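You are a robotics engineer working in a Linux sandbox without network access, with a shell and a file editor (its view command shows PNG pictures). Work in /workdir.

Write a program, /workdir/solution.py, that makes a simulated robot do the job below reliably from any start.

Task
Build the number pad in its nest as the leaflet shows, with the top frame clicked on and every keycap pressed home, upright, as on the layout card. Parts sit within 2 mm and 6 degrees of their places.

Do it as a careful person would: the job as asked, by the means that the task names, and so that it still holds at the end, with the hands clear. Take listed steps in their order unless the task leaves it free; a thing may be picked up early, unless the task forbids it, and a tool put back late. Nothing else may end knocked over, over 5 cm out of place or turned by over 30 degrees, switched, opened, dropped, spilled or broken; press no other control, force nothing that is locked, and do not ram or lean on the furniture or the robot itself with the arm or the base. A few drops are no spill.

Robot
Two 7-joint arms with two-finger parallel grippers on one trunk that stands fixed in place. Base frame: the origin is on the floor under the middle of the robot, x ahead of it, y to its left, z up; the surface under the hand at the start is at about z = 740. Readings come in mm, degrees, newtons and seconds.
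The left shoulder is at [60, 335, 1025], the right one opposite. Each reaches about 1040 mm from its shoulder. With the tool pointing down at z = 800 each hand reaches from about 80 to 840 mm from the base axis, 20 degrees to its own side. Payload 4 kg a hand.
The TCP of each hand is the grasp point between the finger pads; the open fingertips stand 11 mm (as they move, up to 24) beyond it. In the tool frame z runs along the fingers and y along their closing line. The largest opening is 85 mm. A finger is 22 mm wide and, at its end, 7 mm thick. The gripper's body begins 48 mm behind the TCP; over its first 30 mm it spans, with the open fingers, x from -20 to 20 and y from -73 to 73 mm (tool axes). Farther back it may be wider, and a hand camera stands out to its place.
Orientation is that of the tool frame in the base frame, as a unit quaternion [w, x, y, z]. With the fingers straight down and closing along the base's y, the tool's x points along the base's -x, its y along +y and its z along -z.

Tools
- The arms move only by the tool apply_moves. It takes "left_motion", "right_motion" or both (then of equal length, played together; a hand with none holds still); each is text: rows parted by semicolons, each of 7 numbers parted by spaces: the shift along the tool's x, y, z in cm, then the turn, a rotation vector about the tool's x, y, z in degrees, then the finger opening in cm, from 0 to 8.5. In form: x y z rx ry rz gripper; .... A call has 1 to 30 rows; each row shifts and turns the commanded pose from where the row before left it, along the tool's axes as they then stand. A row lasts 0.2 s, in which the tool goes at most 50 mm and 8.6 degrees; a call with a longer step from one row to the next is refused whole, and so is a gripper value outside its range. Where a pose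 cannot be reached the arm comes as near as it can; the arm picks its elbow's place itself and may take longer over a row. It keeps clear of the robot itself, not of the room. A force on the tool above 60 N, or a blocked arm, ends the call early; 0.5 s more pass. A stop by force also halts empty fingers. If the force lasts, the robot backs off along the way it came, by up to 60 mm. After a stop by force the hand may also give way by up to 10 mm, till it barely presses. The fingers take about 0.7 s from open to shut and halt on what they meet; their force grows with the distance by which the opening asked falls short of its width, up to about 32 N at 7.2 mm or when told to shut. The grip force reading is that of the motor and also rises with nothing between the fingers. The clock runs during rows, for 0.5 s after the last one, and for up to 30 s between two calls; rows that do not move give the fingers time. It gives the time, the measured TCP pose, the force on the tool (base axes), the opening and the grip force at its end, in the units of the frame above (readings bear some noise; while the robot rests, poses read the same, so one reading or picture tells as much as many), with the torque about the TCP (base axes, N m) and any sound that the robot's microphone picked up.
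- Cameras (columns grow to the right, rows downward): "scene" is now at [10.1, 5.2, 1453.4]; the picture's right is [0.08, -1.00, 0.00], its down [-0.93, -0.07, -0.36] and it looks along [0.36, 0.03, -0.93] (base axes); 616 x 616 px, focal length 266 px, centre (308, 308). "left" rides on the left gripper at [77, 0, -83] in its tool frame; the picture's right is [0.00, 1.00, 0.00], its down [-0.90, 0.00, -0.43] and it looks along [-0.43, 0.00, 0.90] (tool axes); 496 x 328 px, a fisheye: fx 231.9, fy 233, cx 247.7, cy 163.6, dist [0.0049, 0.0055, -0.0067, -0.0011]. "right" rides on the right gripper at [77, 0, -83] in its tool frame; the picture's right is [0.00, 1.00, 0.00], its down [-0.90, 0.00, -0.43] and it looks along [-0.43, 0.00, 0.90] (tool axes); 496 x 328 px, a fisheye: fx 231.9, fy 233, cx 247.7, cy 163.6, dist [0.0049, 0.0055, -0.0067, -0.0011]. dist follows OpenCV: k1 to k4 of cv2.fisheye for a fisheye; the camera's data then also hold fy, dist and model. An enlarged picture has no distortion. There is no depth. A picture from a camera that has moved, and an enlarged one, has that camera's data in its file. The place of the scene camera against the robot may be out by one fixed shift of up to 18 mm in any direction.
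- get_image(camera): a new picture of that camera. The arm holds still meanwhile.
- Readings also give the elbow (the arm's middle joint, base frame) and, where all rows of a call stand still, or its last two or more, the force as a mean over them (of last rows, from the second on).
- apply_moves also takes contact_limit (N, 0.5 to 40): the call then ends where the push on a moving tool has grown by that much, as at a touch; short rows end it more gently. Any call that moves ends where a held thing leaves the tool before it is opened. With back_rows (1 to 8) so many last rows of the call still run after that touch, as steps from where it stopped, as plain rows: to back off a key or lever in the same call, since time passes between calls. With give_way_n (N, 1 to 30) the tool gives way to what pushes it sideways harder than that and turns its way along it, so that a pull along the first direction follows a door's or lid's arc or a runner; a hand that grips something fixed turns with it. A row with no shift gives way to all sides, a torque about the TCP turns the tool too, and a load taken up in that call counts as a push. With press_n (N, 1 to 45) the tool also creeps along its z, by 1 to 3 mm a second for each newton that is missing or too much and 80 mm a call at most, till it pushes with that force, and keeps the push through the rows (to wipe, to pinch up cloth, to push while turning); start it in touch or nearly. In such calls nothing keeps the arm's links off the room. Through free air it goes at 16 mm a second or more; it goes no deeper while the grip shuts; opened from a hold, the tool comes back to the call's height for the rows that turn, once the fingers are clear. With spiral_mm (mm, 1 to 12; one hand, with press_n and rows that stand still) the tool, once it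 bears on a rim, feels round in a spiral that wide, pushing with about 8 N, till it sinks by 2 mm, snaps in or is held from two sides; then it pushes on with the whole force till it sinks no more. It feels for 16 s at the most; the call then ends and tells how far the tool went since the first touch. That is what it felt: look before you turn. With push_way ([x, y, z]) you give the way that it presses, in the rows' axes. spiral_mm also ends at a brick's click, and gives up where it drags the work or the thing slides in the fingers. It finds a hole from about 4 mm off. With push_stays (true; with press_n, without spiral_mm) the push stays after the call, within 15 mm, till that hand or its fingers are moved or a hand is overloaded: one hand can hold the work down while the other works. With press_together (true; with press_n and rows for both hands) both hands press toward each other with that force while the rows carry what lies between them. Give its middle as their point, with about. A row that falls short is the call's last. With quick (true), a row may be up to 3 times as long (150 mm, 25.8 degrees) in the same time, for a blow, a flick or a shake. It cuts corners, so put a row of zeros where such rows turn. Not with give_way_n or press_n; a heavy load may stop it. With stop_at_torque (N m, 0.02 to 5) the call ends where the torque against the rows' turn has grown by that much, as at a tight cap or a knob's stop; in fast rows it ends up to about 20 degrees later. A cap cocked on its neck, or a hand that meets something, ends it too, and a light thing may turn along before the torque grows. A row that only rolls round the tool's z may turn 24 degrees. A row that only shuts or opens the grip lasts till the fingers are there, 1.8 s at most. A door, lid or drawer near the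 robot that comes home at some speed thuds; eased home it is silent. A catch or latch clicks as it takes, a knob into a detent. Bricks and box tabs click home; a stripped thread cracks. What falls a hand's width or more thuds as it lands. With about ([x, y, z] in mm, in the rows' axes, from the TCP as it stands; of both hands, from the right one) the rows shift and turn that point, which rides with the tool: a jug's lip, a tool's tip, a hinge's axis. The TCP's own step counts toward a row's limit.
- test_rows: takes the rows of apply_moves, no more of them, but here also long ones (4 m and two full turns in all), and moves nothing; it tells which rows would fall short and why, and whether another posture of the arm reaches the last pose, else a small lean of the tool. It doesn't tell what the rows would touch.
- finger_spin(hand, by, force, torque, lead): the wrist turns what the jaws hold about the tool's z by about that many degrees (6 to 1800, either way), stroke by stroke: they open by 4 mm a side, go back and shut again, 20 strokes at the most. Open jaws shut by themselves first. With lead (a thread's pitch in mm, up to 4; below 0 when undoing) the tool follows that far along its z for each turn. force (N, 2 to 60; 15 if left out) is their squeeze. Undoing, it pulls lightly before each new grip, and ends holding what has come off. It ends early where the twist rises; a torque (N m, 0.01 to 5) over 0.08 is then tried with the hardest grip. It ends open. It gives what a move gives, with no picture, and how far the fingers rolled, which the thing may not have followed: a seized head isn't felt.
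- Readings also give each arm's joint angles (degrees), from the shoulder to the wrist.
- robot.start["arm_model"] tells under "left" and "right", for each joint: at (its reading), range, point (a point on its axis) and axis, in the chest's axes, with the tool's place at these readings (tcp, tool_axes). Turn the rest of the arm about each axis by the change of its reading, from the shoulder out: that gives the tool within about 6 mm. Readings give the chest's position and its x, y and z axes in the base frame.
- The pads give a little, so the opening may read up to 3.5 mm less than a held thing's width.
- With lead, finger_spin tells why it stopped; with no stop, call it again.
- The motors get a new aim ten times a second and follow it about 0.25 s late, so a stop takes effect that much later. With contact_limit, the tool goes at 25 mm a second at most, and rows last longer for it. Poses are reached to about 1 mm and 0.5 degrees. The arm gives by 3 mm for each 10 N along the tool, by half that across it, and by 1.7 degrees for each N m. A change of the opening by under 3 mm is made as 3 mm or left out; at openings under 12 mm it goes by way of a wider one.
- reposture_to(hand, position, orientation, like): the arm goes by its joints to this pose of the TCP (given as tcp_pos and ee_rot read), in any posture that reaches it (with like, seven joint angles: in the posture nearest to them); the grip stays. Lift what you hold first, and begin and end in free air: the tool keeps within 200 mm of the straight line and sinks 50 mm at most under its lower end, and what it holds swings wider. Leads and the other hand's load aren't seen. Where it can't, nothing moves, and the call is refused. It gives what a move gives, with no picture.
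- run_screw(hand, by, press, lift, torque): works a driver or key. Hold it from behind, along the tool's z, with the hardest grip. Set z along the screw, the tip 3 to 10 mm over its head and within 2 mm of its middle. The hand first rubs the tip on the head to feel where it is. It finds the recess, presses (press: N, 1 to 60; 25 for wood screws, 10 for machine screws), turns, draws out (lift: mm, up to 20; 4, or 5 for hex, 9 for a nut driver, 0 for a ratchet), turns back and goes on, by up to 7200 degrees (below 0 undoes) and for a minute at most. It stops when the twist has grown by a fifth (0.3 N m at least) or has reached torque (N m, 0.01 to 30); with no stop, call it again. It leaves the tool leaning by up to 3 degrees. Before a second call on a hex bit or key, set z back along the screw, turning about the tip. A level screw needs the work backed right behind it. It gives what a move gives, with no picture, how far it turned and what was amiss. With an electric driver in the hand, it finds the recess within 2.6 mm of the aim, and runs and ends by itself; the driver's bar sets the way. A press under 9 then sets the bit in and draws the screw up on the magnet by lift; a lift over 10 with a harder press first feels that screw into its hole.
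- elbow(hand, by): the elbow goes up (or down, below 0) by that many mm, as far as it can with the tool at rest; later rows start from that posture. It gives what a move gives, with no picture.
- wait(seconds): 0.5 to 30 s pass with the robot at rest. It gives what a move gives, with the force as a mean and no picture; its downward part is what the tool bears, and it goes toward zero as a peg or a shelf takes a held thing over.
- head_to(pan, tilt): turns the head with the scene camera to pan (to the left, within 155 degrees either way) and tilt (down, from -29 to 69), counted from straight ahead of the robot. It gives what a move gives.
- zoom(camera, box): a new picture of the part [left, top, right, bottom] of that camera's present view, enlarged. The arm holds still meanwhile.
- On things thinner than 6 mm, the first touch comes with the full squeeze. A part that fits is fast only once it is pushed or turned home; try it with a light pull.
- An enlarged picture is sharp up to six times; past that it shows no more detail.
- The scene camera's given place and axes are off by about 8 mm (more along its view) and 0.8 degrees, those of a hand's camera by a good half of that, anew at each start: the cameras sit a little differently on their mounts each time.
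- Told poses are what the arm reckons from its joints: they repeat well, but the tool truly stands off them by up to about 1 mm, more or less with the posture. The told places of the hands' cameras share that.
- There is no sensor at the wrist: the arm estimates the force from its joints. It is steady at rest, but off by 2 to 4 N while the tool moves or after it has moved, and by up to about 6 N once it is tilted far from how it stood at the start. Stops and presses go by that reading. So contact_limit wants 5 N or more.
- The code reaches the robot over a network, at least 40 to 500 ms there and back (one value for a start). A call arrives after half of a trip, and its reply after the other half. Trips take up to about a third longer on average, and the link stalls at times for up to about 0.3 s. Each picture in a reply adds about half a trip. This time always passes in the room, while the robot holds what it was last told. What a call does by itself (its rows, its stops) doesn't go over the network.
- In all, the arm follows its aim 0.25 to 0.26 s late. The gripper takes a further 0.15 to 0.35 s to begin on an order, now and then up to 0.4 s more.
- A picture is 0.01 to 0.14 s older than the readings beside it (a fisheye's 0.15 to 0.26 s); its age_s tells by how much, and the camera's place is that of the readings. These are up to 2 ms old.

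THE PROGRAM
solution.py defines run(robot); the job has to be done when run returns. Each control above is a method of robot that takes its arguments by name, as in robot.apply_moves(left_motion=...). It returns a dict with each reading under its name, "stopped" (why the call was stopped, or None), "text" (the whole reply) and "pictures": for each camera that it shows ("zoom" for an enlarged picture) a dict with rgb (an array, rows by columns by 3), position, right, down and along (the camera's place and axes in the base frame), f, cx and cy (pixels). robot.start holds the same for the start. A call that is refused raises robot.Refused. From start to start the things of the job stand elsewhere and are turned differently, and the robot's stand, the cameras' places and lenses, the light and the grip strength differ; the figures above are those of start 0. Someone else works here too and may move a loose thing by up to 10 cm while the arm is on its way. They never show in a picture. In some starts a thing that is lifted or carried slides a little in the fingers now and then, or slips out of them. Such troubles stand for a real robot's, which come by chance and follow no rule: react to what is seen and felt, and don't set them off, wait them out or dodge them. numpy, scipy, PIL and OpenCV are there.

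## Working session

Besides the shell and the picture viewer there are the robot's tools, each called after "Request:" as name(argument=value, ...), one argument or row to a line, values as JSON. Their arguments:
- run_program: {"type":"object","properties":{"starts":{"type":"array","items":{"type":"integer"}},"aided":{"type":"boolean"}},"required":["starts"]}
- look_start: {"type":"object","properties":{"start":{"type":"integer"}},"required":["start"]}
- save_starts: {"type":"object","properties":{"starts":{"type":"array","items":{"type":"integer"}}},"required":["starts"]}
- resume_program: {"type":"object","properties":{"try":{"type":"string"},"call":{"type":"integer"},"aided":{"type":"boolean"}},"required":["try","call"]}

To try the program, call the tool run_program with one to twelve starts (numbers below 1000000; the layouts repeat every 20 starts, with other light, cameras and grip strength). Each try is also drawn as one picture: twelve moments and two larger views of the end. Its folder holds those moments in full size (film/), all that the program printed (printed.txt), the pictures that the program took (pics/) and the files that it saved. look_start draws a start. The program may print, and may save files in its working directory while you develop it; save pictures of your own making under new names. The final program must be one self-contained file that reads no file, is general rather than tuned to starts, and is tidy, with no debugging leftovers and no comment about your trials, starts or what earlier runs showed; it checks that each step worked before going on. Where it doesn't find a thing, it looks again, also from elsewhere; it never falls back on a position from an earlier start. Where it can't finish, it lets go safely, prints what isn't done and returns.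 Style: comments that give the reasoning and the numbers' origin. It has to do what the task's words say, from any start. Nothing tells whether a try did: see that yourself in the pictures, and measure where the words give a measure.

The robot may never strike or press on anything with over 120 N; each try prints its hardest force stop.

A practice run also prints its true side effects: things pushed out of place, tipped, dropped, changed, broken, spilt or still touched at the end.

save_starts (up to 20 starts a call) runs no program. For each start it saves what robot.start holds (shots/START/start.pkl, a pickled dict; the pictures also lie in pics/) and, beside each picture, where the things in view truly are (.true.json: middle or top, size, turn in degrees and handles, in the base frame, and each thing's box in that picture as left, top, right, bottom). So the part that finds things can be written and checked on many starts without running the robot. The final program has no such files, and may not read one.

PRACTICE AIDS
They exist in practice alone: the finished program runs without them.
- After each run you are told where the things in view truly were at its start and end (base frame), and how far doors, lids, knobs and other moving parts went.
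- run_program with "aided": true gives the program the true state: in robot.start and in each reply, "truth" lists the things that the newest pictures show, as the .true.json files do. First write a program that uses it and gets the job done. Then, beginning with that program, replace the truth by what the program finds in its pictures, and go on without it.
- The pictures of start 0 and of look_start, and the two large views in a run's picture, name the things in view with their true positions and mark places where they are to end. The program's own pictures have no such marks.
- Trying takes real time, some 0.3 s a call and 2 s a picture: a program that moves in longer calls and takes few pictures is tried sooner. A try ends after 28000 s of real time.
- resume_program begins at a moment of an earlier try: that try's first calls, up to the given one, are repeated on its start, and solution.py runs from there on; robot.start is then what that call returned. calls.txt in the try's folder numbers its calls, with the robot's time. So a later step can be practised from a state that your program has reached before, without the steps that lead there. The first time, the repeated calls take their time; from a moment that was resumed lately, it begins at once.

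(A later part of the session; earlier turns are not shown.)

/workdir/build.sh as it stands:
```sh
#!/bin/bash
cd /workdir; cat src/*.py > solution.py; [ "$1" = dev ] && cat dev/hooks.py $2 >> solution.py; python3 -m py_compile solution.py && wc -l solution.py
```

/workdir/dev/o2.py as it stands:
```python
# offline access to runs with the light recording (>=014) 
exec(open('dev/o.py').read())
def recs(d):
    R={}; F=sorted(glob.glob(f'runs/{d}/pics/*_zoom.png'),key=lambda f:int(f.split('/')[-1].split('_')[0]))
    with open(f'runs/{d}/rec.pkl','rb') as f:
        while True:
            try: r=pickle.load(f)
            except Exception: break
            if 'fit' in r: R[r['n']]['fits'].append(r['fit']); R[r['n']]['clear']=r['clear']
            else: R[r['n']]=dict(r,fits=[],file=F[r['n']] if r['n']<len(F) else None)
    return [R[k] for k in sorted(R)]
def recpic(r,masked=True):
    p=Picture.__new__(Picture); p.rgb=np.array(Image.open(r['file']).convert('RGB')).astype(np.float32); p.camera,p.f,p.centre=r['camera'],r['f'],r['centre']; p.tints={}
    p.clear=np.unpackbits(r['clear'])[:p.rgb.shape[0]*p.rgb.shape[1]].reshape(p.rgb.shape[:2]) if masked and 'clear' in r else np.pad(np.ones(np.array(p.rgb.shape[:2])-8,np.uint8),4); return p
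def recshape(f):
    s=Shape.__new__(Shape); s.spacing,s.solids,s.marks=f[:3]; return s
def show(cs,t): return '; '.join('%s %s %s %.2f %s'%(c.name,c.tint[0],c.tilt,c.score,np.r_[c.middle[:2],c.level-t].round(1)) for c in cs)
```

```bash
cd /workdir && sed -n 1,340p src/70_job.py
```

```text
# ----------------------------------------------------------------------- job

# A cap squirts out of a grip under 2.5 mm deep. At this depth its stem is 2.5 mm into the hole
# when the fingertips reach the seated caps.
CAP_GRIP_DEPTH = 4.0
DOUBTFUL, CLEAR = 0.5, 0.68      # scores above which a cap's pose is likely, and sure
# Widths between the pads: an upright cap near its top, any cap across its skirt, its stem,
# and the most for a cap that lies anyhow.
NEAR_TOP, SKIRT, STEM, ANYHOW = 16.2, 17.9, 7.9, 24.0

# A way to take a keycap: the fingertips' frame, the width between them, and by how many degrees
# to turn it up before it is set down at the free spot. With None for that, it goes to its hole.
Grasp = namedtuple('Grasp', 'tips width turn_up')
# A planned grasp: the arm, the tool's pose at the grip, the width, and the cap's pose when let go.
Transfer = namedtuple('Transfer', 'arm grasp width release')


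class Job:

    def __init__(self, robot):
        self.robot = robot
        self.arms = [Arm(robot, 'left'), Arm(robot, 'right')]
        self.scene = Camera(robot, 'scene', robot.start['pictures']['scene'])
        self.nest = self.mat = self.spot = None
        self.loose = []          # loose keycaps as last seen
        self.snags = []          # transfers that have failed since the last good grip
        self.brought = None      # the key that was last carried toward its hole
        self.done = []           # names of the layers and keys that are in place

    def use(self, arm):
        """Only one arm is over the work at a time."""
        for other in self.arms:
            if other is not arm:
                other.park()
        return arm

    def clear_hands(self):
        self.use(None)

    def overview(self, point, radius):
        self.clear_hands()
        return self.scene.look(point, radius)

    def scene_views(self, offsets, radius):
        """Places at these offsets from the nest, each with its picture by the scene camera."""
        for x, y in offsets:
            place = self.nest[:3, 3] + [x, y, 0]
            yield place, self.overview(place, radius)

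    def hand_views(self, offsets, radius, yaws=(0,)):
        """The same by a hand camera, from high enough to take the place in and to clear the cards."""
        for (x, y), yaw in product(offsets, yaws):
            place = self.nest[:3, 3] + [x, y, 0]
            arm = self.arms[int(place[1] < 0)]
            hover = flat(*place, arm.sign * yaw) @ pose((-radius / 3, 0, 40 + radius)) @ DOWN
            if self.use(arm).effort([hover]) < np.inf:
                arm.travel(hover, grip=85, still=2)
                yield place, arm.look(place, radius)

    def attempt(self, what, step, tries):
        """Repeat `step` till it reports success, letting go and backing off after each mishap."""
        for _ in range(tries):
            try:
                if step():
                    return
            except Mishap as mishap:
                print('%s: %s' % (what, mishap))
                self.let_go()
        raise Mishap('gave up on ' + what)

    def let_go(self):
        for arm in self.arms:
            if arm.holding:
                # Whatever may still be between the fingers is set down first.
                arm.lower(raised(arm.tool, arm.table + tip_reach(arm.opening) + 2 - arm.tool[2, 3]))
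                arm.set_grip(arm.opening + 10)
            arm.rise()

    # The nest

    def find_nest(self):
        """Place the nest by the scene camera, good to some 30 mm; turn the head if it doesn't show."""
        for pan in (None, 0, 35, -35):
            if pan is not None:
                self.robot.head_to(pan=pan, tilt=58)
                self.scene = Camera(self.robot, 'scene', self.robot.get_image(camera='scene')['pictures']['scene'])
            middle = flat(480, 0, TABLE_Z)
            picture = self.overview(middle[:3, 3], 380)
            score, self.nest = search(picture, NEST, [middle @ flat(0, 0, 0, a) for a in range(-90, 90, 4)], 300, 3)[0]
            if score > 0.55:
                return True
        return False

    def calibrate(self, arm):
        """Measure the hand camera's misplacement and the nest's pose together.

        The misplacement turns with the hand while the nest doesn't, so three views tell them
        apart, all but their heights. A touch on the case's floor settles those.
        """
        views, nest = [], self.nest
        for yaw in (0, 90, 180):
            self.use(arm).travel(flat(*nest[:2, 3], TABLE_Z + 120, arm.sign * yaw) @ pose((15, 0, 0)) @ DOWN,
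                                 grip=85, still=2)
            picture = arm.look(nest[:3, 3], 130)
            guesses = [search(picture, NEST, [nest @ flat(0, 0, dz, a) for a in (-4, -2, 0, 2, 4)], 45, 1.5)[0]
                       for dz in (-12, -6, 0, 6, 12)]
            seen, agreement = fit(picture, NEST, max(guesses, key=lambda guess: guess[0])[1],
                                  [10, 10, 10, 2, 2, 3], (5, 2, 1, 0.6))
            if agreement < 0.7:
                raise Mishap('the nest is not clear in the hand camera')
            # The gold contacts mark the keypad's top.
            seen = max((seen @ flat(0, 0, 0, a) for a in (0, 180)), key=lambda T: search(picture, CONTACTS, [T], 2, 0.4)[0][0])
            views.append((arm.tool, arm.tool @ np.linalg.inv(arm.tool @ arm.camera.error) @ seen))
            arm.camera.error, nest = self.solve_views(views, TABLE_Z)
        floor = tool_at(flat(*nest[:2, 3], TABLE_Z + FLOOR, arm.sign * 90), 0)
        arm.go(raised(floor, 25), grip=0)
        if not arm.move(raised(floor, -25), row_mm=3, contact_limit=6):
            raise Mishap('the floor of the case was not felt')
        arm.camera.error, arm.nest = self.solve_views(views, arm.tool[2, 3] - tip_reach(0) - FLOOR)
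        self.nest = arm.nest
        arm.rise()
        return True

    @staticmethod
    def solve_views(views, table):
        """The camera's error and the nest's pose that make (tool, nest as seen) pairs agree."""
        corners, first = rectangle(140, 120, PLATE), views[0][1]

        def nest(x):
            return flat(*first[:2, 3] + x[6:8], table, yaw_of(first) + x[8])

        def misses(x):
            seen = [apply(tool @ nudge(x[:6]) @ np.linalg.inv(tool) @ T, corners) for tool, T in views]
            # Told poses are good to about 0.7 mm, the camera's place to 5 mm and 0.5 degrees.
            return np.r_[np.ravel(seen - apply(nest(x), corners)) / 0.7, x[:6] / [5, 5, 5, 0.5, 0.5, 0.5]]

        x = least_squares(misses, np.zeros(9)).x
        return nudge(x[:6]), nest(x)

    def calibrate_scene(self):
        """Set the scene camera right by the nest that the hands have measured."""
        picture = self.overview(self.nest[:3, 3], 130)
        seen = search(picture, NEST, [self.nest @ flat(0, 0, 0, a) for a in (-2, 0, 2)], 45, 2)[0][1]
        seen, agreement = fit(picture, NEST, seen, [30, 30, 20, 0.6, 0.6, 2], (8, 4, 2, 1.5, 1))
        if agreement < 0.7:
            raise Mishap('the nest is not clear in the scene camera')
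        self.scene.error = self.nest @ np.linalg.inv(seen) @ self.scene.error
        return True

    # The three layers

    @staticmethod
    def fit_layer(picture, layer, *how):
        """As `fit`. The two sheets have one outline, so the colour of the face has to agree too."""
        T, agreement = fit(picture, layer.shape, *how)
        face = picture.grid(T, 25, 2)
        face = picture.shows(layer.colour, face)[sample(picture.clear, face) > 0] if layer.colour else [1]
        return T, agreement * (np.sum(face) > 0.3 * len(face))

    def find_layer(self, layer):
        """Look on the left, where the parts rest stands, then in the nest, then farther round."""
        tiles = [(-30, 260), (0, 0), (0, -260), (-200, 260), (-200, 0)]
        for place, picture in chain(self.scene_views(tiles, 210), self.hand_views(tiles[:3], 170)):
            middle = raised(pose(place), PEDESTAL)
            found = search(picture, layer.shape, [middle @ flat(0, 0, 0, a) for a in range(0, 360, 4)], 180, 1.5)
            # The other sheet may match better, so the best few different places are tried.
            for k, (_, T) in enumerate(found[:12]):
                if all(apart(T, other) > 20 for _, other in found[:k]):
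                    T, agreement = self.fit_layer(picture, layer, T, [3, 3, 3, 0, 0, 4], (2.5, 1.5))
                    if agreement > 0.55:
                        return T
        raise Mishap('not found')

    def view_layer(self, arm, layer, T):
        """The layer's pose near T, by the hand camera."""
        picture = arm.look(T[:3, 3], 75)
        T = search(picture, layer.shape, [T @ flat(0, 0, 0, a) for a in range(-12, 13, 3)], 22, 1)[0][1]
        # Its far end stands high if it has caught on the pins.
        fits = [self.fit_layer(picture, layer, T @ nudge([0, 0, lift, 0, -1.2 * lift, 0]), [3, 3, 3, 3, 5, 3], (4, 2, 1, 0.6))
                for lift in (0, 6)]
        T, agreement = max(fits, key=lambda result: result[1])
        if agreement < 0.55:
            raise Mishap('not where it was')
        return T

    def layer_grasp(self, arm, layer, T, half_turn):
        """Fingers at the middle of the long sides, where the case's walls leave gaps for them."""
        height = T[2, 3] + layer.tips
        if apart(T, arm.nest) < 10:
            T, height = arm.nest, max(height, arm.table + layer.seat + 0.5)
        return tool_at(flat(*T[:2, 3], height, yaw_of(T) + half_turn), layer.width)

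    def lay(self, layer):
        """One attempt to bring a layer from wherever it lies into the case."""
        T = self.find_layer(layer)
        efforts = {}
        for arm in self.arms:
            for half_turn in (0, 180):
                grasp = self.layer_grasp(arm, layer, T, half_turn)
                target = self.layer_grasp(arm, layer, raised(arm.nest, layer.seat), half_turn)
                efforts[arm, half_turn] = arm.effort([arm.above(grasp), grasp, arm.above(grasp), arm.above(target)])
        arm, half_turn = min(efforts, key=efforts.get)
        if efforts[arm, half_turn] == np.inf:
            raise Mishap('out of reach')
        for _ in range(4):
            self.use(arm).travel(arm.above(self.layer_grasp(arm, layer, T, half_turn)), grip=layer.width + 12, still=2)
            T = self.view_layer(arm, layer, T)
            # In the case no corner stands more than 2.5 mm off; one on a wall or pin is 6 mm up.
            off = apply(np.linalg.inv(raised(arm.nest, layer.seat)) @ T, layer.body) - layer.body
            if np.abs(off).max() < 3:
                return layer is not TOP_FRAME or self.press(arm, pose((0, 0, FRAME_TOP)), (32, 42))
            held = self.pick_layer(arm, layer, T, half_turn)
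            self.place_layer(arm, layer, held)
            T = raised(arm.nest, layer.seat)
        return False

    def pick_layer(self, arm, layer, T, half_turn):
        """Returns the layer's pose in the tool's frame."""
        grasp = self.layer_grasp(arm, layer, T, half_turn)
        arm.go(raised(grasp, 14))
        if arm.lower(grasp, row_mm=4) > 2:
            raise Mishap('the fingers met something')
        arm.set_grip(layer.width - layer.squeeze, holding=True)
        return np.linalg.inv(arm.tool) @ T

    def place_layer(self, arm, layer, held):
        """A sheet's edge can sink into the pads, so only the camera tells whether it is held."""
        # It is carried low, just over the pins and the other parts, so that a slip does little.
        hover = raised(arm.nest, PINS + 10) @ np.linalg.inv(held)
        arm.go(raised(arm.aim, max(0, hover[2, 3] - arm.aim[2, 3])), row_mm=15)
        for _ in range(3):
            arm.go(hover, still=2)
            picture = arm.look(arm.nest[:3, 3] + [0, 0, PINS], 85)
            expected = arm.tool @ held
            guesses = [expected @ nudge([0, 0, 0, 0, pitch, 0]) for pitch in (0, -5, 5)]
            T, agreement = self.fit_layer(picture, layer, search(picture, layer.shape, guesses, 10, 0.8)[0][1],
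                                          [4, 3, 3, 2, 6, 3], (3, 1.5, 0.8, 0.6), expected, arm.tool[:3, :3])
            if agreement < 0.5:
                print('the %s: not seen in the fingers' % layer.name)
                break
            held = np.linalg.inv(arm.tool) @ T
            picture.hide(apply(T, layer.body * [1.04, 1.06, 1]))
            nest = self.refit_nest(arm, picture, NEST)
            arm.go(raised(nest, PINS + 2) @ np.linalg.inv(held), still=1)
            # Down till the fingertips are all but on the floor, or the frame on the walls.
            goal = raised(nest, layer.seat + 1) @ np.linalg.inv(held)
            goal = raised(goal, max(0, nest[2, 3] + FLOOR + 0.5 + tip_reach(layer.width) - goal[2, 3]))
            if arm.lower(goal, row_mm=2) < 2.5:
                break
        arm.set_grip(layer.width + 9)
        arm.rise()

    @staticmethod
    def refit_nest(arm, picture, shape):
        """The nest as reckoned in this posture, which may differ from others by a millimetre."""
        nest, agreement = fit(picture, shape, arm.nest, [1.0, 1.0, 0.3, 0.15, 0.15, 0.4], (1.8, 0.9, 0.5))
        return nest if agreement > 0.4 else arm.nest

    def press(self, arm, place, forces):
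        """Press with shut fingers on that place of the nest; returns whether a snap was heard."""
        top = arm.nest @ place
        yaw = yaw_of(top) + 90 * round((yaw_of(arm.tool @ DOWN) - yaw_of(top)) / 90)
        start = tool_at(flat(*top[:3, 3], yaw), 0)
        if arm.grip > 0:
            arm.set_grip(0)
        for force in forces:
            arm.go(raised(start, 4))
            before = len(arm.heard)
            arm.move(still=10, press_n=force)
            snapped = 'snap' in arm.heard[before:]
            arm.move(raised(start, 20))
            if snapped:
                break
        arm.rise()
        return snapped

    # Finding the keycaps

    def seated(self):
        return tuple(name for name in KEYS if name in self.done)

    def on_pad(self, point):
        return (np.abs(apply(np.linalg.inv(self.nest), point))[:2] < [53, 34]).all()

    def cap_at(self, picture, table, tint, pixel):
        """What the blob at this pixel is as a cap, judged by what it would lie on."""
        if self.on_pad(picture.onto(pixel, table + FRAME_TOP + 10)):
            cap = identify_cap(picture, tint, pixel, table + FRAME_TOP, 6)
        elif self.mat.room_at(picture.onto(pixel, table + 10)) > 8:
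            cap = identify_cap(picture, tint, pixel, table, 0)
            return cap if cap.score > DOUBTFUL else cap._replace(name=None, tilt=None)
        else:
            cap = identify_cap(picture, tint, pixel, table + 6, 6)
            # The lowest level but the table, in a hole of the carrier, is 4 mm up.
            if cap.level < table + 2:
                cap = identify_cap(picture, tint, pixel, table, 0)
        return cap if cap.score > CLEAR else cap._replace(name=None, tilt=None)

    def caps_in(self, picture, nest, place, radius, tints=tuple(INK_TINTS)):
        """The loose caps round that place, best first."""
        for corners in BOLT_TABS + [apply(self.seat(np.eye(4), name), CAP_BODY * [1.15, 1.15, 1]) for name in self.seated()]:
            picture.hide(apply(nest, corners))
        caps, table = [], nest[2, 3]
        for tint in tints:
            for pixel, strength in blobs(picture, np.r_[place[:2], table], radius, tint):
                # The cards beyond the mat show drawings of caps, and the nest has glints; those never change.
                point = picture.onto(pixel, table + 10)
                on_mat, changed = self.mat.holds(point), self.mat.changed_at(point)
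                if on_mat or changed:
                    cap = self.cap_at(picture, table, tint, pixel)
                    if cap.tilt is not None or on_mat and strength > 0.45 and (changed or self.mat.room_at(point) > 8):
                        caps.append(cap)
        return distinct(caps)

    def note(self, caps):
        """Take newly seen caps into the list of loose ones, in place of older accounts."""
        self.loose = caps + [old for old in self.loose if not any(old.rivals(cap) for cap in caps)]

    def forget(self, cap):
        self.loose = [other for other in self.loose if other.distance(cap.middle) > 14]

    def candidate(self, name):
        """The cap to move next for that key: one in the way on the pad, its own, or else a
        tipped one of its colour, which shows no name."""
        def failures(cap):
            return sum(cap.distance(snag.grasp[:3, 3]) < 20 for snag in self.snags)

        caps = [cap for cap in self.loose if cap.name or failures(cap) < 6]
        choice = ([cap for cap in caps if self.on_pad(cap.middle)] or [cap for cap in caps if cap.name == name]
                  or [cap for cap in caps if not cap.name and cap.tint == CAP_TINTS[name]])
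        return max(choice, key=lambda cap: cap.score - 0.1 * failures(cap), default=None)

    def survey(self):
        """Look for the caps that aren't in yet: on the mat tile by tile, beyond it where something
        has changed, and then with the hands, which see behind things."""
        wanted = [name for name in KEYS if name not in self.done]
        self.mat = Mat(self.overview(self.nest[:3, 3], Mat.HALF), self.nest, self.mat and self.mat.first)
        tiles = [(x, y) for y in (110, -130, -370) for x in (-110, 110)]
```

```bash
cd /workdir && sed -n 340,661p src/70_job.py; cat dev/hooks.py
```

```text
        tiles = [(x, y) for y in (110, -130, -370) for x in (-110, 110)]
        stages = [(self.scene_views(tiles, 130), 170), (self.scene_views([(-110, 350), (110, 350)], 130), 170),
                  (self.scene_views(self.mat.newcomers()[:5], 130), 40),
                  (self.hand_views([(0, 0)], 90, (0, 90, 180)), 90), (self.hand_views(tiles, 150), 150)]
        self.loose = []
        for views, radius in stages:
            for place, picture in views:
                self.loose = distinct(self.loose + self.caps_in(picture, self.nest, place, radius))
                if set(wanted) <= {cap.name for cap in self.loose}:
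                    return
            # Enough of each colour, and the next one among them?
            if Counter(cap.tint for cap in self.loose) >= Counter(CAP_TINTS[name] for name in wanted) and self.candidate(wanted[0]):
                return

    def view_cap(self, arm, cap):
        """The cap at that place as the hand camera shows it."""
        self.forget(cap)
        seen = self.caps_in(arm.look(cap.middle, 52), arm.nest, cap.middle, 48, (cap.tint,))
        seen = [other for other in seen if other.distance(cap.middle) < 28]
        if not seen:
            raise Mishap('not where it was')
        self.note(seen)
        return min(seen, key=lambda other: other.distance(cap.middle))

    # Moving the keycaps

    def grasps(self, cap):
        """Lists of ways to take this cap, the better lists first."""
        yaw = np.degrees(np.arctan2(-cap.pose[0, 1], cap.pose[1, 1]))
        quarters = (0, 90, 180, 270)

        def grasps(height, yaws, width, turn_up=0, leans=(0,)):
            return [Grasp(flat(*cap.middle[:2], cap.level + height, yaw + a) @ nudge([0, 0, 0, 0, lean, 0]), width, turn_up)
                    for a, lean in product(yaws, leans)]

        # When all else fails it is taken deep and carried to the free spot, to drop into some rest.
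        anyhow = grasps(5, range(0, 360, 45), ANYHOW)
        if cap.tilt is None:
            return [anyhow]
        if cap.tilt == UPRIGHT:
            # The shallow grip for the hole needs a sure level, which only the table gives.
            # Beyond the upright hand's reach the hand leans, and brings the cap nearer first.
            sure = cap.name and cap.level < self.nest[2, 3] + 2
            return [grasps(CAP_HEIGHT - CAP_GRIP_DEPTH, quarters, NEAR_TOP, None) if sure else [],
                    *(grasps(11.5, quarters, NEAR_TOP + 0.5, 0, {-lean, lean}) for lean in (0, 12, 24)), anyhow]
        # A tipped cap is taken across the axis it tips about, just above the carrier's height, and
        # set down one resting pose further up. That leans the hand by 48 degrees, camera uppermost.
        if cap.tilt != ON_TOP:
            return [grasps(11.5, [180], SKIRT, LEANING if cap.tilt == LEANING else ON_SIDE - LEANING),
                    grasps(11.5, (0, 180), SKIRT, 0, (0, -15, 15)), anyhow]
        # From its top onto its side takes another 30 degrees at the grip, and so a free spot.
        at_spot = self.spot is not None and cap.distance(self.spot) < 15
        return [grasps(7.5, quarters, SKIRT, 78, [-30]) if at_spot else [], grasps(12, quarters, STEM), anyhow]

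    def risk(self, cap, arm, grasp, width):
        """What speaks against this grasp, in rows: things close by, and its own earlier failure."""
        outer = self.clear_of(width) / 2 + 4
        pads = apply(grasp, [(x, y, tip_reach(width)) for x in (-8, 8) for y in (-outer, outer)])
        cost = sum(2 * max(0, 8 - self.mat.room_at(pad)) for pad in pads)
        others = [other.middle for other in self.loose if not other.rivals(cap)]
        others += [apply(self.seat(self.nest, name), CAP_MIDDLE) for name in self.seated()]
        for other in others:
            cost += sum(10 * max(0, 18 - np.linalg.norm((other - pad)[:2])) for pad in pads if pad[2] < other[2] + 8)
        # The camera stands 77 mm out from the fingers. The cards rise at the mat's far edge.
        camera = apply(grasp, (95, 0, -83))
        if camera[0] > self.nest[0, 3] and not self.mat.holds(camera):
            cost += 400
        if camera[2] < self.nest[2, 3] + 80:
            cost += 3 * max(0, 30 - self.mat.room_at(camera))
        for snag in self.snags:
            if apart(snag.grasp, grasp) < 20:
                cost += 30 * (snag.arm is arm) + 100 * (abs(snag.grasp[:3, 1] @ grasp[:3, 1]) > 0.9)
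        return cost

    @staticmethod
    def clear_of(width):
        """The opening that leaves some 6 mm of play on each side of a cap."""
        return max(30, width + 12)

    def free_spot(self, arm, cap):
        """A bare place to set this cap down. It stays the same as long as it is free."""
        others = [other for other in self.loose if not other.rivals(cap)]
        if self.spot is None or self.mat.room_at(self.spot) < 35 or any(other.distance(self.spot) < 45 for other in others):
            self.spot = self.mat.free_spot(others)
        return np.r_[self.spot[:2], arm.table]

    def releases(self, arm, cap, grasp):
        """Poses in which this arm might let the cap go at the free spot."""
        spot = self.free_spot(arm, cap)
        # Turning up happens about the closing line, with the hand leaning back toward its shoulder.
        way = spot - arm.shoulder
        for aside in (0, -45, 45):
            yaw = np.degrees(np.arctan2(way[1], way[0])) + aside + (180 if grasp.turn_up else 0)
            yield resting(spot, turn('z', yaw) @ turn('y', grasp.turn_up) @ turn('z', -yaw_of(grasp.tips)) @ cap.pose[:3, :3])

    def plan(self, cap):
        """The cheapest way to move this cap on."""
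        best, cheapest = None, np.inf
        for rank, grasps in enumerate(self.grasps(cap)):
            for arm, way in product(self.arms, grasps):
                grasp = tool_at(way.tips, way.width)
                cost = 250 * rank + self.risk(cap, arm, grasp, way.width)
                if cost >= cheapest or cost + arm.effort([arm.above(grasp), grasp]) >= cheapest:
                    continue
                for release in [None] if way.turn_up is None else self.releases(arm, cap, way):
                    end = (self.seat(arm.nest, cap.name) if release is None else release) @ np.linalg.inv(cap.pose) @ grasp
                    total = cost + arm.effort([arm.above(grasp), grasp, arm.above(grasp), arm.above(end), end])
                    if total < cheapest:
                        best, cheapest = Transfer(arm, grasp, way.width, release), total
        if best is None:
            for arm in self.arms:
                arm.reset_posture()
            raise Mishap('out of reach')
        return best

    @contextmanager
    def trying(self, transfer):
        """After a mishap the transfer counts against itself, and no cap's place is trusted."""
        try:
            yield
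        except Mishap:
            self.snags.append(transfer)
            self.loose = []
            raise

    def approach(self, cap):
        """Hover over the cap till the plan made from there holds; returns the cap and the plan."""
        transfer = self.plan(cap)
        for look in range(4):
            with self.trying(transfer):
                arm = self.use(transfer.arm)
                arm.travel(arm.above(transfer.grasp), grip=self.clear_of(transfer.width), still=2)
                cap = self.view_cap(arm, cap)
            if cap.score < CLEAR and look == 0:
                # Glare can wipe out a legend; from another side it shows.
                self.snags.append(transfer)
            transfer = self.plan(cap)
            miss = np.abs(step_of(np.linalg.inv(arm.tool) @ arm.above(transfer.grasp)))
            if transfer.arm is arm and miss[:3].max() < 12 and miss[3:].max() < 20:
                break
        return cap, transfer

    def pick_cap(self, cap, transfer):
        """Returns the cap's pose in the tool's frame."""
        arm = self.use(transfer.arm)
        arm.travel(raised(transfer.grasp, 18), grip=self.clear_of(transfer.width))
        short = arm.lower(transfer.grasp, row_mm=4)
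        # A cap that lies anyhow is taken as deep as the things round it allow.
        if short > (11 if transfer.width == ANYHOW else 2):
            raise Mishap('the fingers met something')
        if short > 2:
            arm.move(raised(arm.aim, 0.7))
        self.forget(cap)
        # Some 8 N, from 2 mm short of its width. Out of a hard grip the tapered cap shoots far if it slips.
        for opening in np.arange(transfer.width - 2, 4, -3.1):
            arm.set_grip(opening, holding=True)
            if arm.squeezes:
                break
        held = np.linalg.inv(arm.tool) @ cap.pose
        held[1, 3] -= apply(held, CAP_MIDDLE)[1]      # the fingers centre it
        self.check_held(arm)
        arm.rise(row_mm=15)
        self.check_held(arm)
        return held

    @staticmethod
    def check_held(arm):
        if not arm.squeezes:
            arm.holding = False
            raise Mishap('the cap is not in the fingers')

    def set_down(self, arm, cap, release, held):
        goal = raised(release, 0.3) @ np.linalg.inv(held)
        arm.travel(raised(goal, 10))
        self.check_held(arm)
        arm.lower(goal, row_mm=2)
        arm.set_grip(self.clear_of(arm.opening))
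        arm.rise(row_mm=15)
        expected = cap._replace(pose=release)
        arm.travel(arm.above(tool_at(flat(*expected.middle, yaw_of(arm.tool @ DOWN)), 16)), still=2)
        self.view_cap(arm, expected)

    # The keys

    @staticmethod
    def seat(nest, name):
        return nest @ pose((*HOLES[name], KEY_TOP))

    def fit_key(self, name):
        """One step toward getting this key in: put it in, or else turn or move a cap."""
        # A cap that slipped over its hole may well have dropped into it.
        brought, self.brought = self.brought, None
        if brought == name and self.in_holes([name]):
            return self.press_key(name)
        if not self.candidate(name):
            self.survey()
        if not self.candidate(name):
            raise Mishap('not found')
        cap, transfer = self.approach(self.candidate(name))
        arm, release = transfer.arm, transfer.release
        if release is None and cap.name != name:
            return False
        with self.trying(transfer):
            held = self.pick_cap(cap, transfer)
            self.snags = []
            if release is None:
                self.brought = name
                held = self.insert(arm, name, held)
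                self.brought = None
                if held is None:
                    if not self.in_holes([name]):
                        raise Mishap('not in its hole')
                    return self.press_key(name)
                # It is held too deep or askew: set it down for a new grip.
                release = resting(self.free_spot(arm, cap), self.nest[:3, :3])
            self.set_down(arm, cap, release, held)
        return False

    def insert(self, arm, name, held):
        """Start the stem in its hole and let go; the cap drops the rest of the way.

        If it doesn't enter, the fingers keep it, and its pose in them is returned.
        """
        shape = cap_shape(CAP_TINTS[name], name)
        entry = FRAME_TOP + CAP_HEIGHT - KEY_TOP      # height over its seat at which the stem enters
        # The camera judges least well toward itself, so the later tries feel that way.
        for aside in (0, 0.9, -0.9):
            arm.travel(raised(self.seat(arm.nest, name), entry + 8) @ np.linalg.inv(held), still=2)
            self.check_held(arm)
            expected = arm.tool @ held
            picture = arm.look(expected[:3, 3] - [0, 0, 8], 52)
            # Between the pads it can slide, and swing about the closing line.
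            guesses = [arm.tool @ nudge([0, 0, 0, 0, pitch, 0]) @ held for pitch in (0, -7, 7, -14, 14)]
            guesses = [pose(expected[:3, 3], guess[:3, :3]) for guess in guesses]
            T, agreement = fit(picture, shape, search(picture, shape, guesses, 6, 0.3)[0][1],
                               [3, 1, 1, 1.5, 6, 2], (1.0, 0.5, 0.4), expected, arm.tool[:3, :3])
            if agreement < 0.4:
                break
            held = np.linalg.inv(arm.tool) @ T
            picture.hide(apply(T, CAP_CORNERS * [1.1, 1.1, 1]))
            nest = self.refit_nest(arm, picture, pad_shape(self.seated()))
            seated = self.seat(nest, name) @ np.linalg.inv(held) @ pose((aside, 0, 0))
            # The height over `seated` at which the fingertips are level with the neighbouring keys.
            level = nest[2, 3] + KEY_TOP - apply(seated, rectangle(20, 20, tip_reach(NEAR_TOP)))[:, 2].min()
            if level > entry - 1.3:
                break
            arm.go(raised(seated, entry + 2), still=1)
            # Down till the stem is well in or the fingertips rest on the keys; a stop above both is the rim.
            if arm.lower(raised(seated, 2), row_mm=1.2) + 2 < (entry + max(level, 3)) / 2:
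                self.check_held(arm)
                arm.move(raised(arm.aim, 0.7))
                arm.set_grip(25)
                arm.move(raised(arm.aim, 14), row_mm=8)
                return None
        return held

    def hand_over_pad(self, place, grip, turned=0):
        """Bring the nearer hand's fingertips to that place of the nest, square to the pad."""
        arm = self.use(min(self.arms, key=lambda arm: apart(arm.tool, self.nest)))
        yaw = wrap(yaw_of(arm.tool @ DOWN) - yaw_of(arm.nest) + turned - arm.sign * 135) + arm.sign * 135
        arm.travel(tool_at(arm.nest @ flat(*place, 90 * round(yaw / 90)), grip), grip=grip, still=2)
        return arm

    def in_holes(self, names, turned=0):
        """Which of these keys show their legend upright at their seat. A cap that stands on the
        frame is 6 mm higher, which shifts its legend by 3 mm in the slanted view."""
        middle = np.mean([HOLES[name] for name in names], 0)
        # Shut fingers, ready to press, leave one key in view; open ones leave all.
        height, grip, radius = (30, 0, 37) if len(names) == 1 else (55, 85, 62)
        arm = self.hand_over_pad((*middle, KEY_TOP + height), grip, turned)
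        picture = arm.look(apply(arm.nest, (*middle, KEY_TOP)), radius)
        return {name for name in names if legend_match(picture, self.seat(arm.nest, name), name, 1.75) > 0.75}

    def press_key(self, name):
        """Press a key home; it snaps at about 10 N."""
        arm = min(self.arms, key=lambda arm: apart(arm.tool, self.nest))
        if not self.press(arm, pose((*HOLES[name], KEY_TOP)), (16, 28)):
            print('key %s: pressed with 28 N, but no snap was heard' % name)
        return True

    def inspect(self):
        """Strike from the list of things done each key that isn't seen in its place."""
        if any('pop' in arm.heard for arm in self.arms):
            # Some key has come loose again, by too little to see.
            for name in self.in_holes(KEYS):
                self.press(self.hand_over_pad((*HOLES[name], KEY_TOP + 20), 0), pose((*HOLES[name], KEY_TOP)), (16,))
        seen = self.in_holes(KEYS)
        if len(seen) < len(KEYS):
            seen |= self.in_holes(KEYS, turned=90)
        self.done = [name for name in self.done if name in seen or name not in KEYS]
        return True

    # The whole

    def build(self):
        self.attempt('the nest', self.find_nest, 1)
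        for arm in reversed(self.arms):
            self.attempt('the %s camera' % arm.side, partial(self.calibrate, arm), 3)
        self.attempt('the scene camera', self.calibrate_scene, 3)
        for layer in LAYERS:
            self.attempt('the ' + layer.name, partial(self.lay, layer), 8)
            self.done.append(layer.name)
        for _ in range(3):
            for name in KEYS:
                if name not in self.done:
                    # Turning up takes as many as four steps for each tipped cap.
                    self.attempt('key ' + name, partial(self.fit_key, name), 24)
                    self.done.append(name)
            self.attempt('the last look', self.inspect, 3)
            if set(KEYS) <= set(self.done):
                return


def run(robot):
    job = Job(robot)
    for step in (job.build, job.let_go, job.clear_hands):
        try:
            step()
        except (Mishap, robot.Refused) as problem:
            print('Stopped:', problem)
    missing = [name for name in [layer.name for layer in LAYERS] + KEYS if name not in job.done]
    print('Not done: ' + ', '.join(missing) if missing else 'The number pad is built.')


# ---- development only
import pickle, traceback, sys, time as _time
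_log=open('log.txt','w'); _recf=open('rec.pkl','wb'); _state={'t':0,'n':0,'limit':1500}
def L(*a): _log.write('%6.1f '%_state['t']+' '.join(str(x) for x in a)+'\n'); _log.flush()
def REC(**k): pickle.dump(k,_recf); _recf.flush()
np.set_printoptions(precision=2,suppress=True,linewidth=200)
def _who(n=2):
    f=sys._getframe(n); names=[]
    while f and len(names)<3:
        if f.f_code.co_name not in('w','look','<listcomp>','<genexpr>','attempt','build','run','<module>'): names.append(f.f_code.co_name)
        f=f.f_back
    return '<'.join(names)
_print=print
def print(*a):
    L('PRINT',*a); _state['p']=_state.get('p',0)+1
    if _state['p']<9 or str(a[0])[:3] in('Not','The','Sto','Tra'): _print(re.sub(r'; the comm.*|stopped in row \d+ ','',' '.join(map(str,a))))
def _hook():
    global fit
    mv=Arm.move
    def w(self,goal=None,grip=None,**k):
        who=_who(); h=len(self.heard)
        if _state['t']>_state['limit']: raise RuntimeError('dev time limit')
        try: return mv(self,goal,grip,**k)
        finally:
            _state['t']=self.readings['t']; T=self.tool
            L(' ',self.side[0],who,T[:3,3],'yaw %.0f'%yaw_of(T@DOWN),'' if goal is None else 'err %s'%(T-goal)[:3,3],'open %.1f/%.0fN'%(self.opening,self.readings[self.side+'_finger_force']),'F',np.array(self.readings[self.side+'_contact_force']).round(),'q',self.joints.round().astype(int),(self.readings['stopped'] or '').replace('the force on the tool changed by as much as was asked','TOUCH'),self.heard[h:])
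    Arm.move=w
    lk=Camera.look
    def w(self,point,radius,carrier=np.eye(4)):
        p=lk(self,point,radius,carrier); p.n=_state['n']; _state['n']+=1; j=_state['job']
        REC(n=p.n,who=_who(),cam=self.name,camera=p.camera,f=p.f,centre=p.centre,tool=carrier,point=point,t=_state['t'],done=list(j.done),nest=[a.nest for a in j.arms],opening=[a.opening for a in j.arms]); L('PIC',p.n,self.name,_who()); return p
    Camera.look=w
    ft=fit
    def w(picture,shape,T,doubt,reaches=(2.0,1.0,.6),prior=None,axes=np.eye(3)):
        R,a=ft(picture,shape,T,doubt,reaches,prior,axes); who=_who()
        if not who.startswith('identify'):
            P=T if prior is None else prior
            L('FIT',who.split('<')[0],'%.2f'%a,step_of(R),'d',np.r_[(R-P)[:3,3]@axes,rotvec(R[:3,:3]@P[:3,:3].T)@axes]); REC(n=picture.n,fit=(shape.spacing,shape.solids,shape.marks,R,P,a),clear=np.packbits(picture.clear))
        return R,a
    fit=w
    ci=Job.caps_in
    def w(self,picture,nest,*a,**k):
        t=_time.process_time(); r=ci(self,picture,nest,*a,**k); L('CAPS %.1fs'%(_time.process_time()-t),'; '.join('%s %s %s %.2f %s'%(c.name,c.tint[0],c.tilt,c.score,np.r_[c.middle[:2],c.level-nest[2,3]].round(1)) for c in r))
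        for c in r: s=cap_shape(c.tint,c.name); REC(n=picture.n,fit=(s.spacing,s.solids,s.marks,c.pose,c.pose,c.score),clear=np.packbits(picture.clear))
        return r
    Job.caps_in=w
    for nm in('lay','fit_key','in_holes','press','insert','calibrate'):
        def mk(f,nm):
            def w(self,*a,**k):
                if nm in('lay','fit_key'): L('==',nm,getattr(a[0],'name',a[0]))
                r=f(self,*a,**k); L('RET',nm,r,step_of(a[0].camera.error) if nm=='calibrate' else ''); return r
            return w
        setattr(Job,nm,mk(getattr(Job,nm),nm))
    ini=Job.__init__
    def w(self,robot): ini(self,robot); _state['job']=self
    Job.__init__=w
_hook(); _run=run
def run(robot):
    t0=_time.process_time()
    try: _run(robot)
    except Exception: print(traceback.format_exc()[-700:])
    finally: L('cpu',_time.process_time()-t0)
```

```bash
cd /workdir && cat dev/a12.py | head -40; cat dev/a15.py; cat dev/lg.sh; ls runs; free -m; nproc
```

```text
exec(open('dev/v.py').read().split("if __name__")[0])
def job_for(d):
    D=pickle.load(open(f'runs/{d}/rec.pkl','rb')); j=Job.__new__(Job); j.nest=D['nest']; j.mat=Mat.__new__(Mat); j.mat.centre=j.nest[:3,3]; j.mat.area,j.mat.room=D['mat']; j.done=[]; j.loose=[]; j.snags=[]; return j,D['rec']
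def show(cs,t): return '; '.join('%s %s %d %.2f %s'%(c.name,c.tint[0],c.tilt,c.score,np.r_[c.middle[:2],c.level-t].round(1)) for c in cs)
if sys.argv[0].endswith('a12.py'):
  for d in sys.argv[1:]:
    j,R=job_for(d); out=[]
    for r in R:
        if 'view_cap' in r['who']:
            p=recpic(r); N=r['nest'][r['cam']=='right']; j.done=r['done']
            for c in j.caps_in(p,N,r['point'],20)[:1]:
                b=fit(p,cap_shape(c.tint,c.name),c.pose,[9,9,9,0,0,5],(.8,.5))[0]; out.append((c.tilt,c.score,(b-c.pose)[2,3],c.level-N[2,3]))
    out=np.array(out)
    for t in set(out[:,0]): o=out[out[:,0]==t]; print(d,t,len(o),'score',o[:,1].min().round(2),o[:,1].mean().round(2),'dz',o[:,2].mean().round(2),o[:,2].std().round(2),'lev',o[:,3].max().round(1))
exec(open('dev/a12.py').read().split("if sys.argv")[0])
import collections
for d in sys.argv[1:]:
    j,R=job_for(d); r=[r for r in R if 'map_table' in r['who']][1]; j.mat=Mat(recpic(r),j.nest); t0=time.time(); n=0; sc=collections.defaultdict(list)
    for r in [r for r in R if 'survey' in r['who']][:6]+[r for r in R if 'view_cap' in r['who']][:30]:
        p=recpic(r); j.done=r['done']; hand=r['cam']!='scene'; N=r['nest'][r['cam']=='right'] if hand else j.nest
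        if not hand: p.clear[4:-4,4:-4]=1
        cs=j.caps_in(p,N,r['point'],48 if hand else 170); n+=1
        for c in cs: sc[hand,c.tint[0],c.tilt].append(round(c.score,2))
        old=[apply(f[3],CAP_MIDDLE) for f in r['fits'] if f[5]>.75]
        miss=[o.round() for o in old if not any(c.distance(o)<6 for c in cs)]; new=[c for c in cs if not any(c.distance(o)<6 for o in old)]
        if miss or new: print(' ',r['n'],r['cam'],'miss',miss,'new',show(new,N[2,3]))
    print(d,'%.2fs/pic'%((time.time()-t0)/n),{k:(len(v),float(min(v))) for k,v in sc.items()})
#!/bin/bash
# lg.sh RUN t0 t1 [grep-pattern]: compact log
awk -v a=$2 -v b=$3 '$1>=a && $1<=b' runs/$1/log.txt | grep -E "${4:-.}" | sed -E 's/q \[[^]]*\]//; s/; the commanded.*//; s/F \[[^]]*\]//; s/\[ +/[/g; s/ +/ /g; s/([0-9])\. /\1 /g; s/<[a-z_<>]*//; s/err \[[^]]*\]//; s/stopped in row//; s/the held thing //' | awk '/ PIC /{p=$3; next} {print $0 (p!=""?" #"p:""); p=""}' | cut -c1-${W:-170}
002_start0
003_start0
004_start0
005_start0
006_start0
007_start0
007_start20
008_start0
008_start11
008_start3
008_start6
009_start0
009_start20
009_start3
009_start7
010_start1
010_start10
010_start15
010_start16
010_start18
010_start19
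010_start5
010_start8
011_start0
011_start3
011_start6
011_start7
012_start25
012_start26
012_start28
012_start30
012_start35
012_start36
012_start38
012_start39
012_start40
013_start25
013_start35
013_start36
013_start39
               total        used        free      shared  buff/cache   available
Mem:            3984         335        3422          13         452        3649
Swap:              0           0           0
2
```

```bash
cd /workdir && sed -i "s/'%s %s %d %.2f %s'/'%s %s %s %.2f %s'/" dev/a12.py && timeout 500 python3 dev/a15.py 011_start3 011_start7
```

```text
  21 scene miss [] new None r 180 0.61 [396.7 -21.2   0. ]; None w None 0.33 [ 344.8 -276.2    0. ]
  24 scene miss [array([781., -74., 748.])] new None g 180 0.57 [626.4  -5.2   0. ]
  25 scene miss [array([782., -52., 748.])] new 
  27 scene miss [] new None r 180 0.63 [396.7 -21.2   0. ]; None w None 0.35 [ 344.9 -276.2   -0. ]
  26 right miss [] new None w 180 0.57 [ 571.1 -124.9   -0. ]
  44 right miss [] new DEL r 0 0.98 [394.9 -23.1  -0. ]
  55 left miss [] new DEL r 0 0.91 [394.3 -21.6  -0. ]
  62 right miss [] new None w 0 0.51 [ 346.2 -279.3   -0. ]
  65 left miss [] new None w 0 0.71 [433.7 100.5  -0. ]
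011_start3 0.40s/pic {(False, 'r', 180): (2, 0.6100000143051147), (False, 'w', None): (2, 0.33000001311302185), (False, 'w', 0): (11, 1.2000000476837158), (False, 'r', 0): (1, 1.1100000143051147), (False, 'g', 180): (1, 0.5699999928474426), (False, 'g', 0): (1, 1.100000023841858), (True, 'w', 0): (17, 0.5099999904632568), (True, 'w', 180): (1, 0.5699999928474426), (True, 'w', 48): (11, 1.2000000476837158), (True, 'r', 0): (2, 0.9100000262260437), (True, 'w', 97): (4, 0.7699999809265137)}
  22 scene miss [] new None w None 0.00 [554.7 146.6   0. ]
  24 scene miss [array([ 440., -123.,  752.])] new 
  26 left miss [] new ENT g 0 0.81 [631.5  20.4  -0. ]
  33 left miss [] new None g None 0.00 [627.3  16.5   0. ]
  63 right miss [] new None w 0 0.73 [614.4 -98.4   0. ]
011_start7 0.42s/pic {(False, 'w', 0): (14, 1.1799999475479126), (False, 'r', 0): (2, 1.1699999570846558), (False, 'w', None): (1, 0.0), (False, 'g', 0): (1, 1.059999942779541), (True, 'w', 0): (16, 0.7300000190734863), (True, 'g', 0): (3, 0.8100000023841858), (True, 'w', 97): (2, 0.7900000214576721), (True, 'g', None): (1, 0.0), (True, 'w', 48): (4, 1.2200000286102295), (True, 'r', 0): (1, 1.2200000286102295)}
```

```bash
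cd /workdir && cat dev/p.py; cat dev/w.py; python3 dev/p.py 3 520 011_start3 21 24 25 26 62 65
```

```text
# python3 dev/p.py cols size RUN n[:x,y,r].. : raw pictures of a run by PIC number
import sys,glob,cv2,numpy as np
ims=[];S=int(sys.argv[2])
for a in sys.argv[3:]:
    if '_start' in a: d=a; F=sorted(glob.glob(f'runs/{a}/pics/*_zoom.png'),key=lambda f:int(f.split('/')[-1].split('_')[0])); continue
    n,*c=a.split(':'); im=cv2.imread(F[int(n)])
    if c: x,y,r=map(int,c[0].split(',')); im=cv2.getRectSubPix(im,(2*r,2*r),(x,y))
    im=cv2.resize(im,(S,S),interpolation=cv2.INTER_AREA if len(im)>S else cv2.INTER_CUBIC); cv2.putText(im,f'{d[9:]}:{n}',(2,14),0,.5,(0,255,255)); ims.append(im)
c=int(sys.argv[1])
while len(ims)%c: ims.append(ims[0]*0)
cv2.imwrite('pics/a.png',np.vstack([np.hstack(ims[i:i+c]) for i in range(0,len(ims),c)]))
# python3 dev/w.py cols size RUN n|who.. [-cRADIUS]: pictures with fitted overlays (light recording)
exec(open('dev/o2.py').read())
args=sys.argv[3:]; ims=[]; crop=[float(a[2:]) for a in args if a.startswith('-c')]
for a in args:
    if a.startswith('-'): continue
    if '_start' in a: R=recs(a); d=a; continue
    for r in ([R[int(a)]] if a.isdigit() else [r for r in R if a in r['who']]):
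        im=overlay(recpic(r),[(recshape(f),f[3]) for f in r['fits']],(np.array(r['point'],float),crop[0]) if crop else None,int(sys.argv[2]))
        cv2.putText(im,f"{d[9:]}:{r['n']} {r['who'][:14]}",(2,12),0,.45,(255,255,0)); ims.append(im)
sheet(ims,int(sys.argv[1]))
```

View /workdir/pics/a.png

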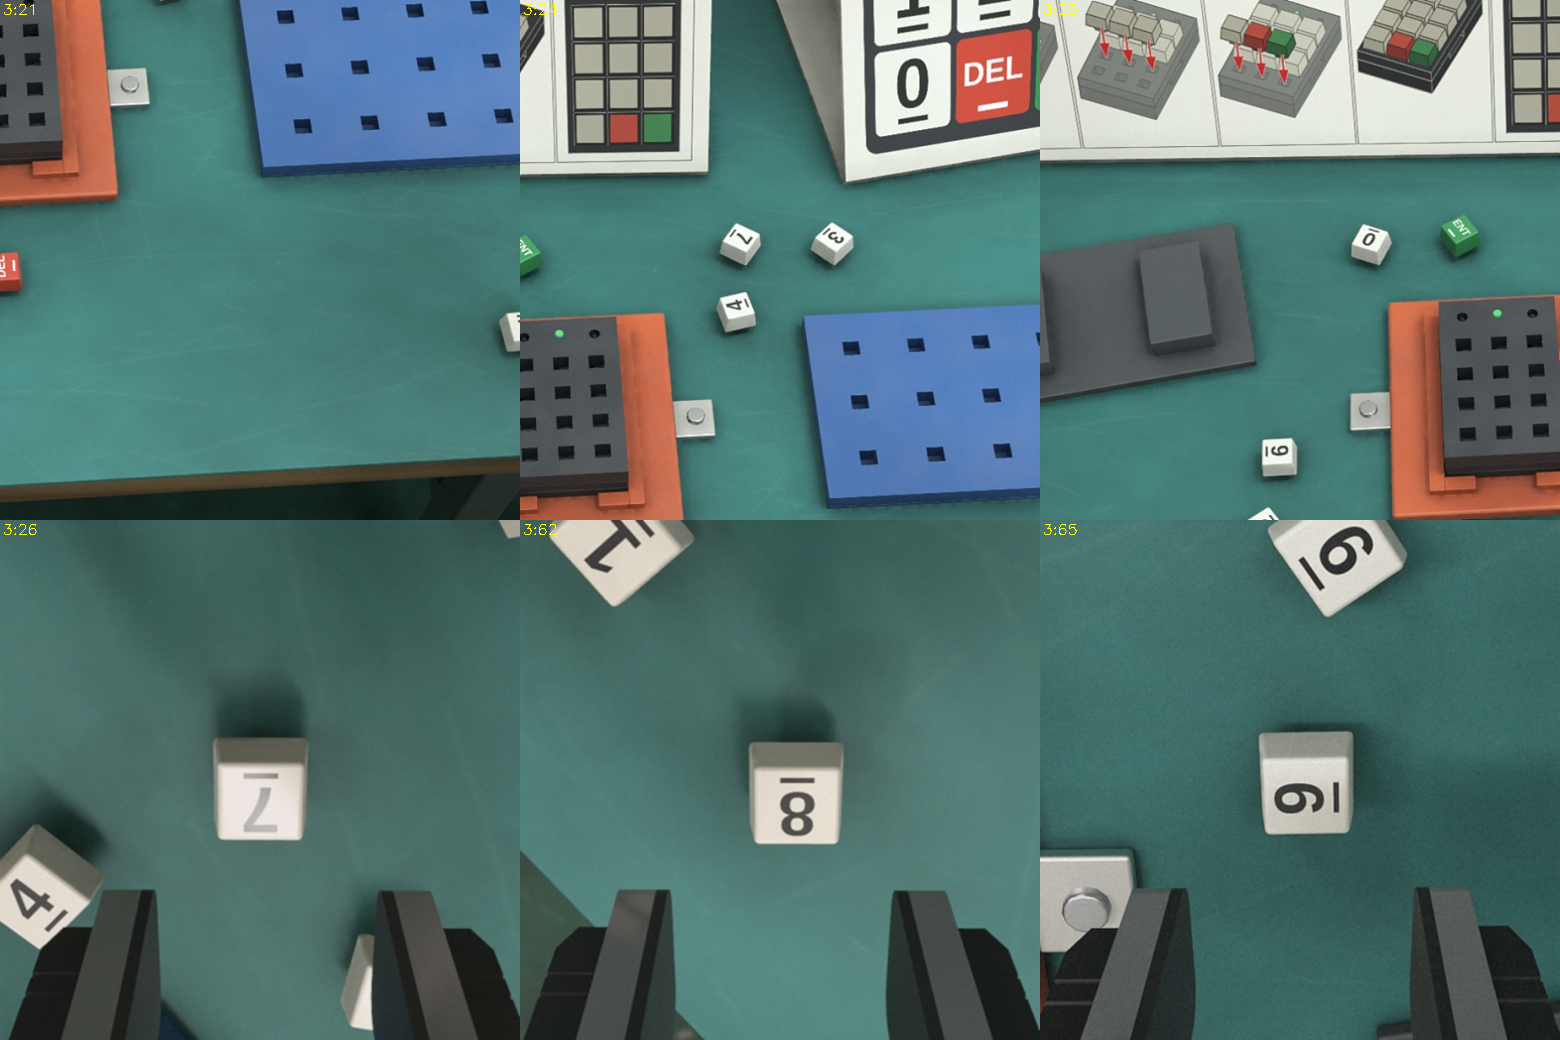

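```bash
cd /workdir && ./build.sh dev
```

```text
1534 solution.py
```

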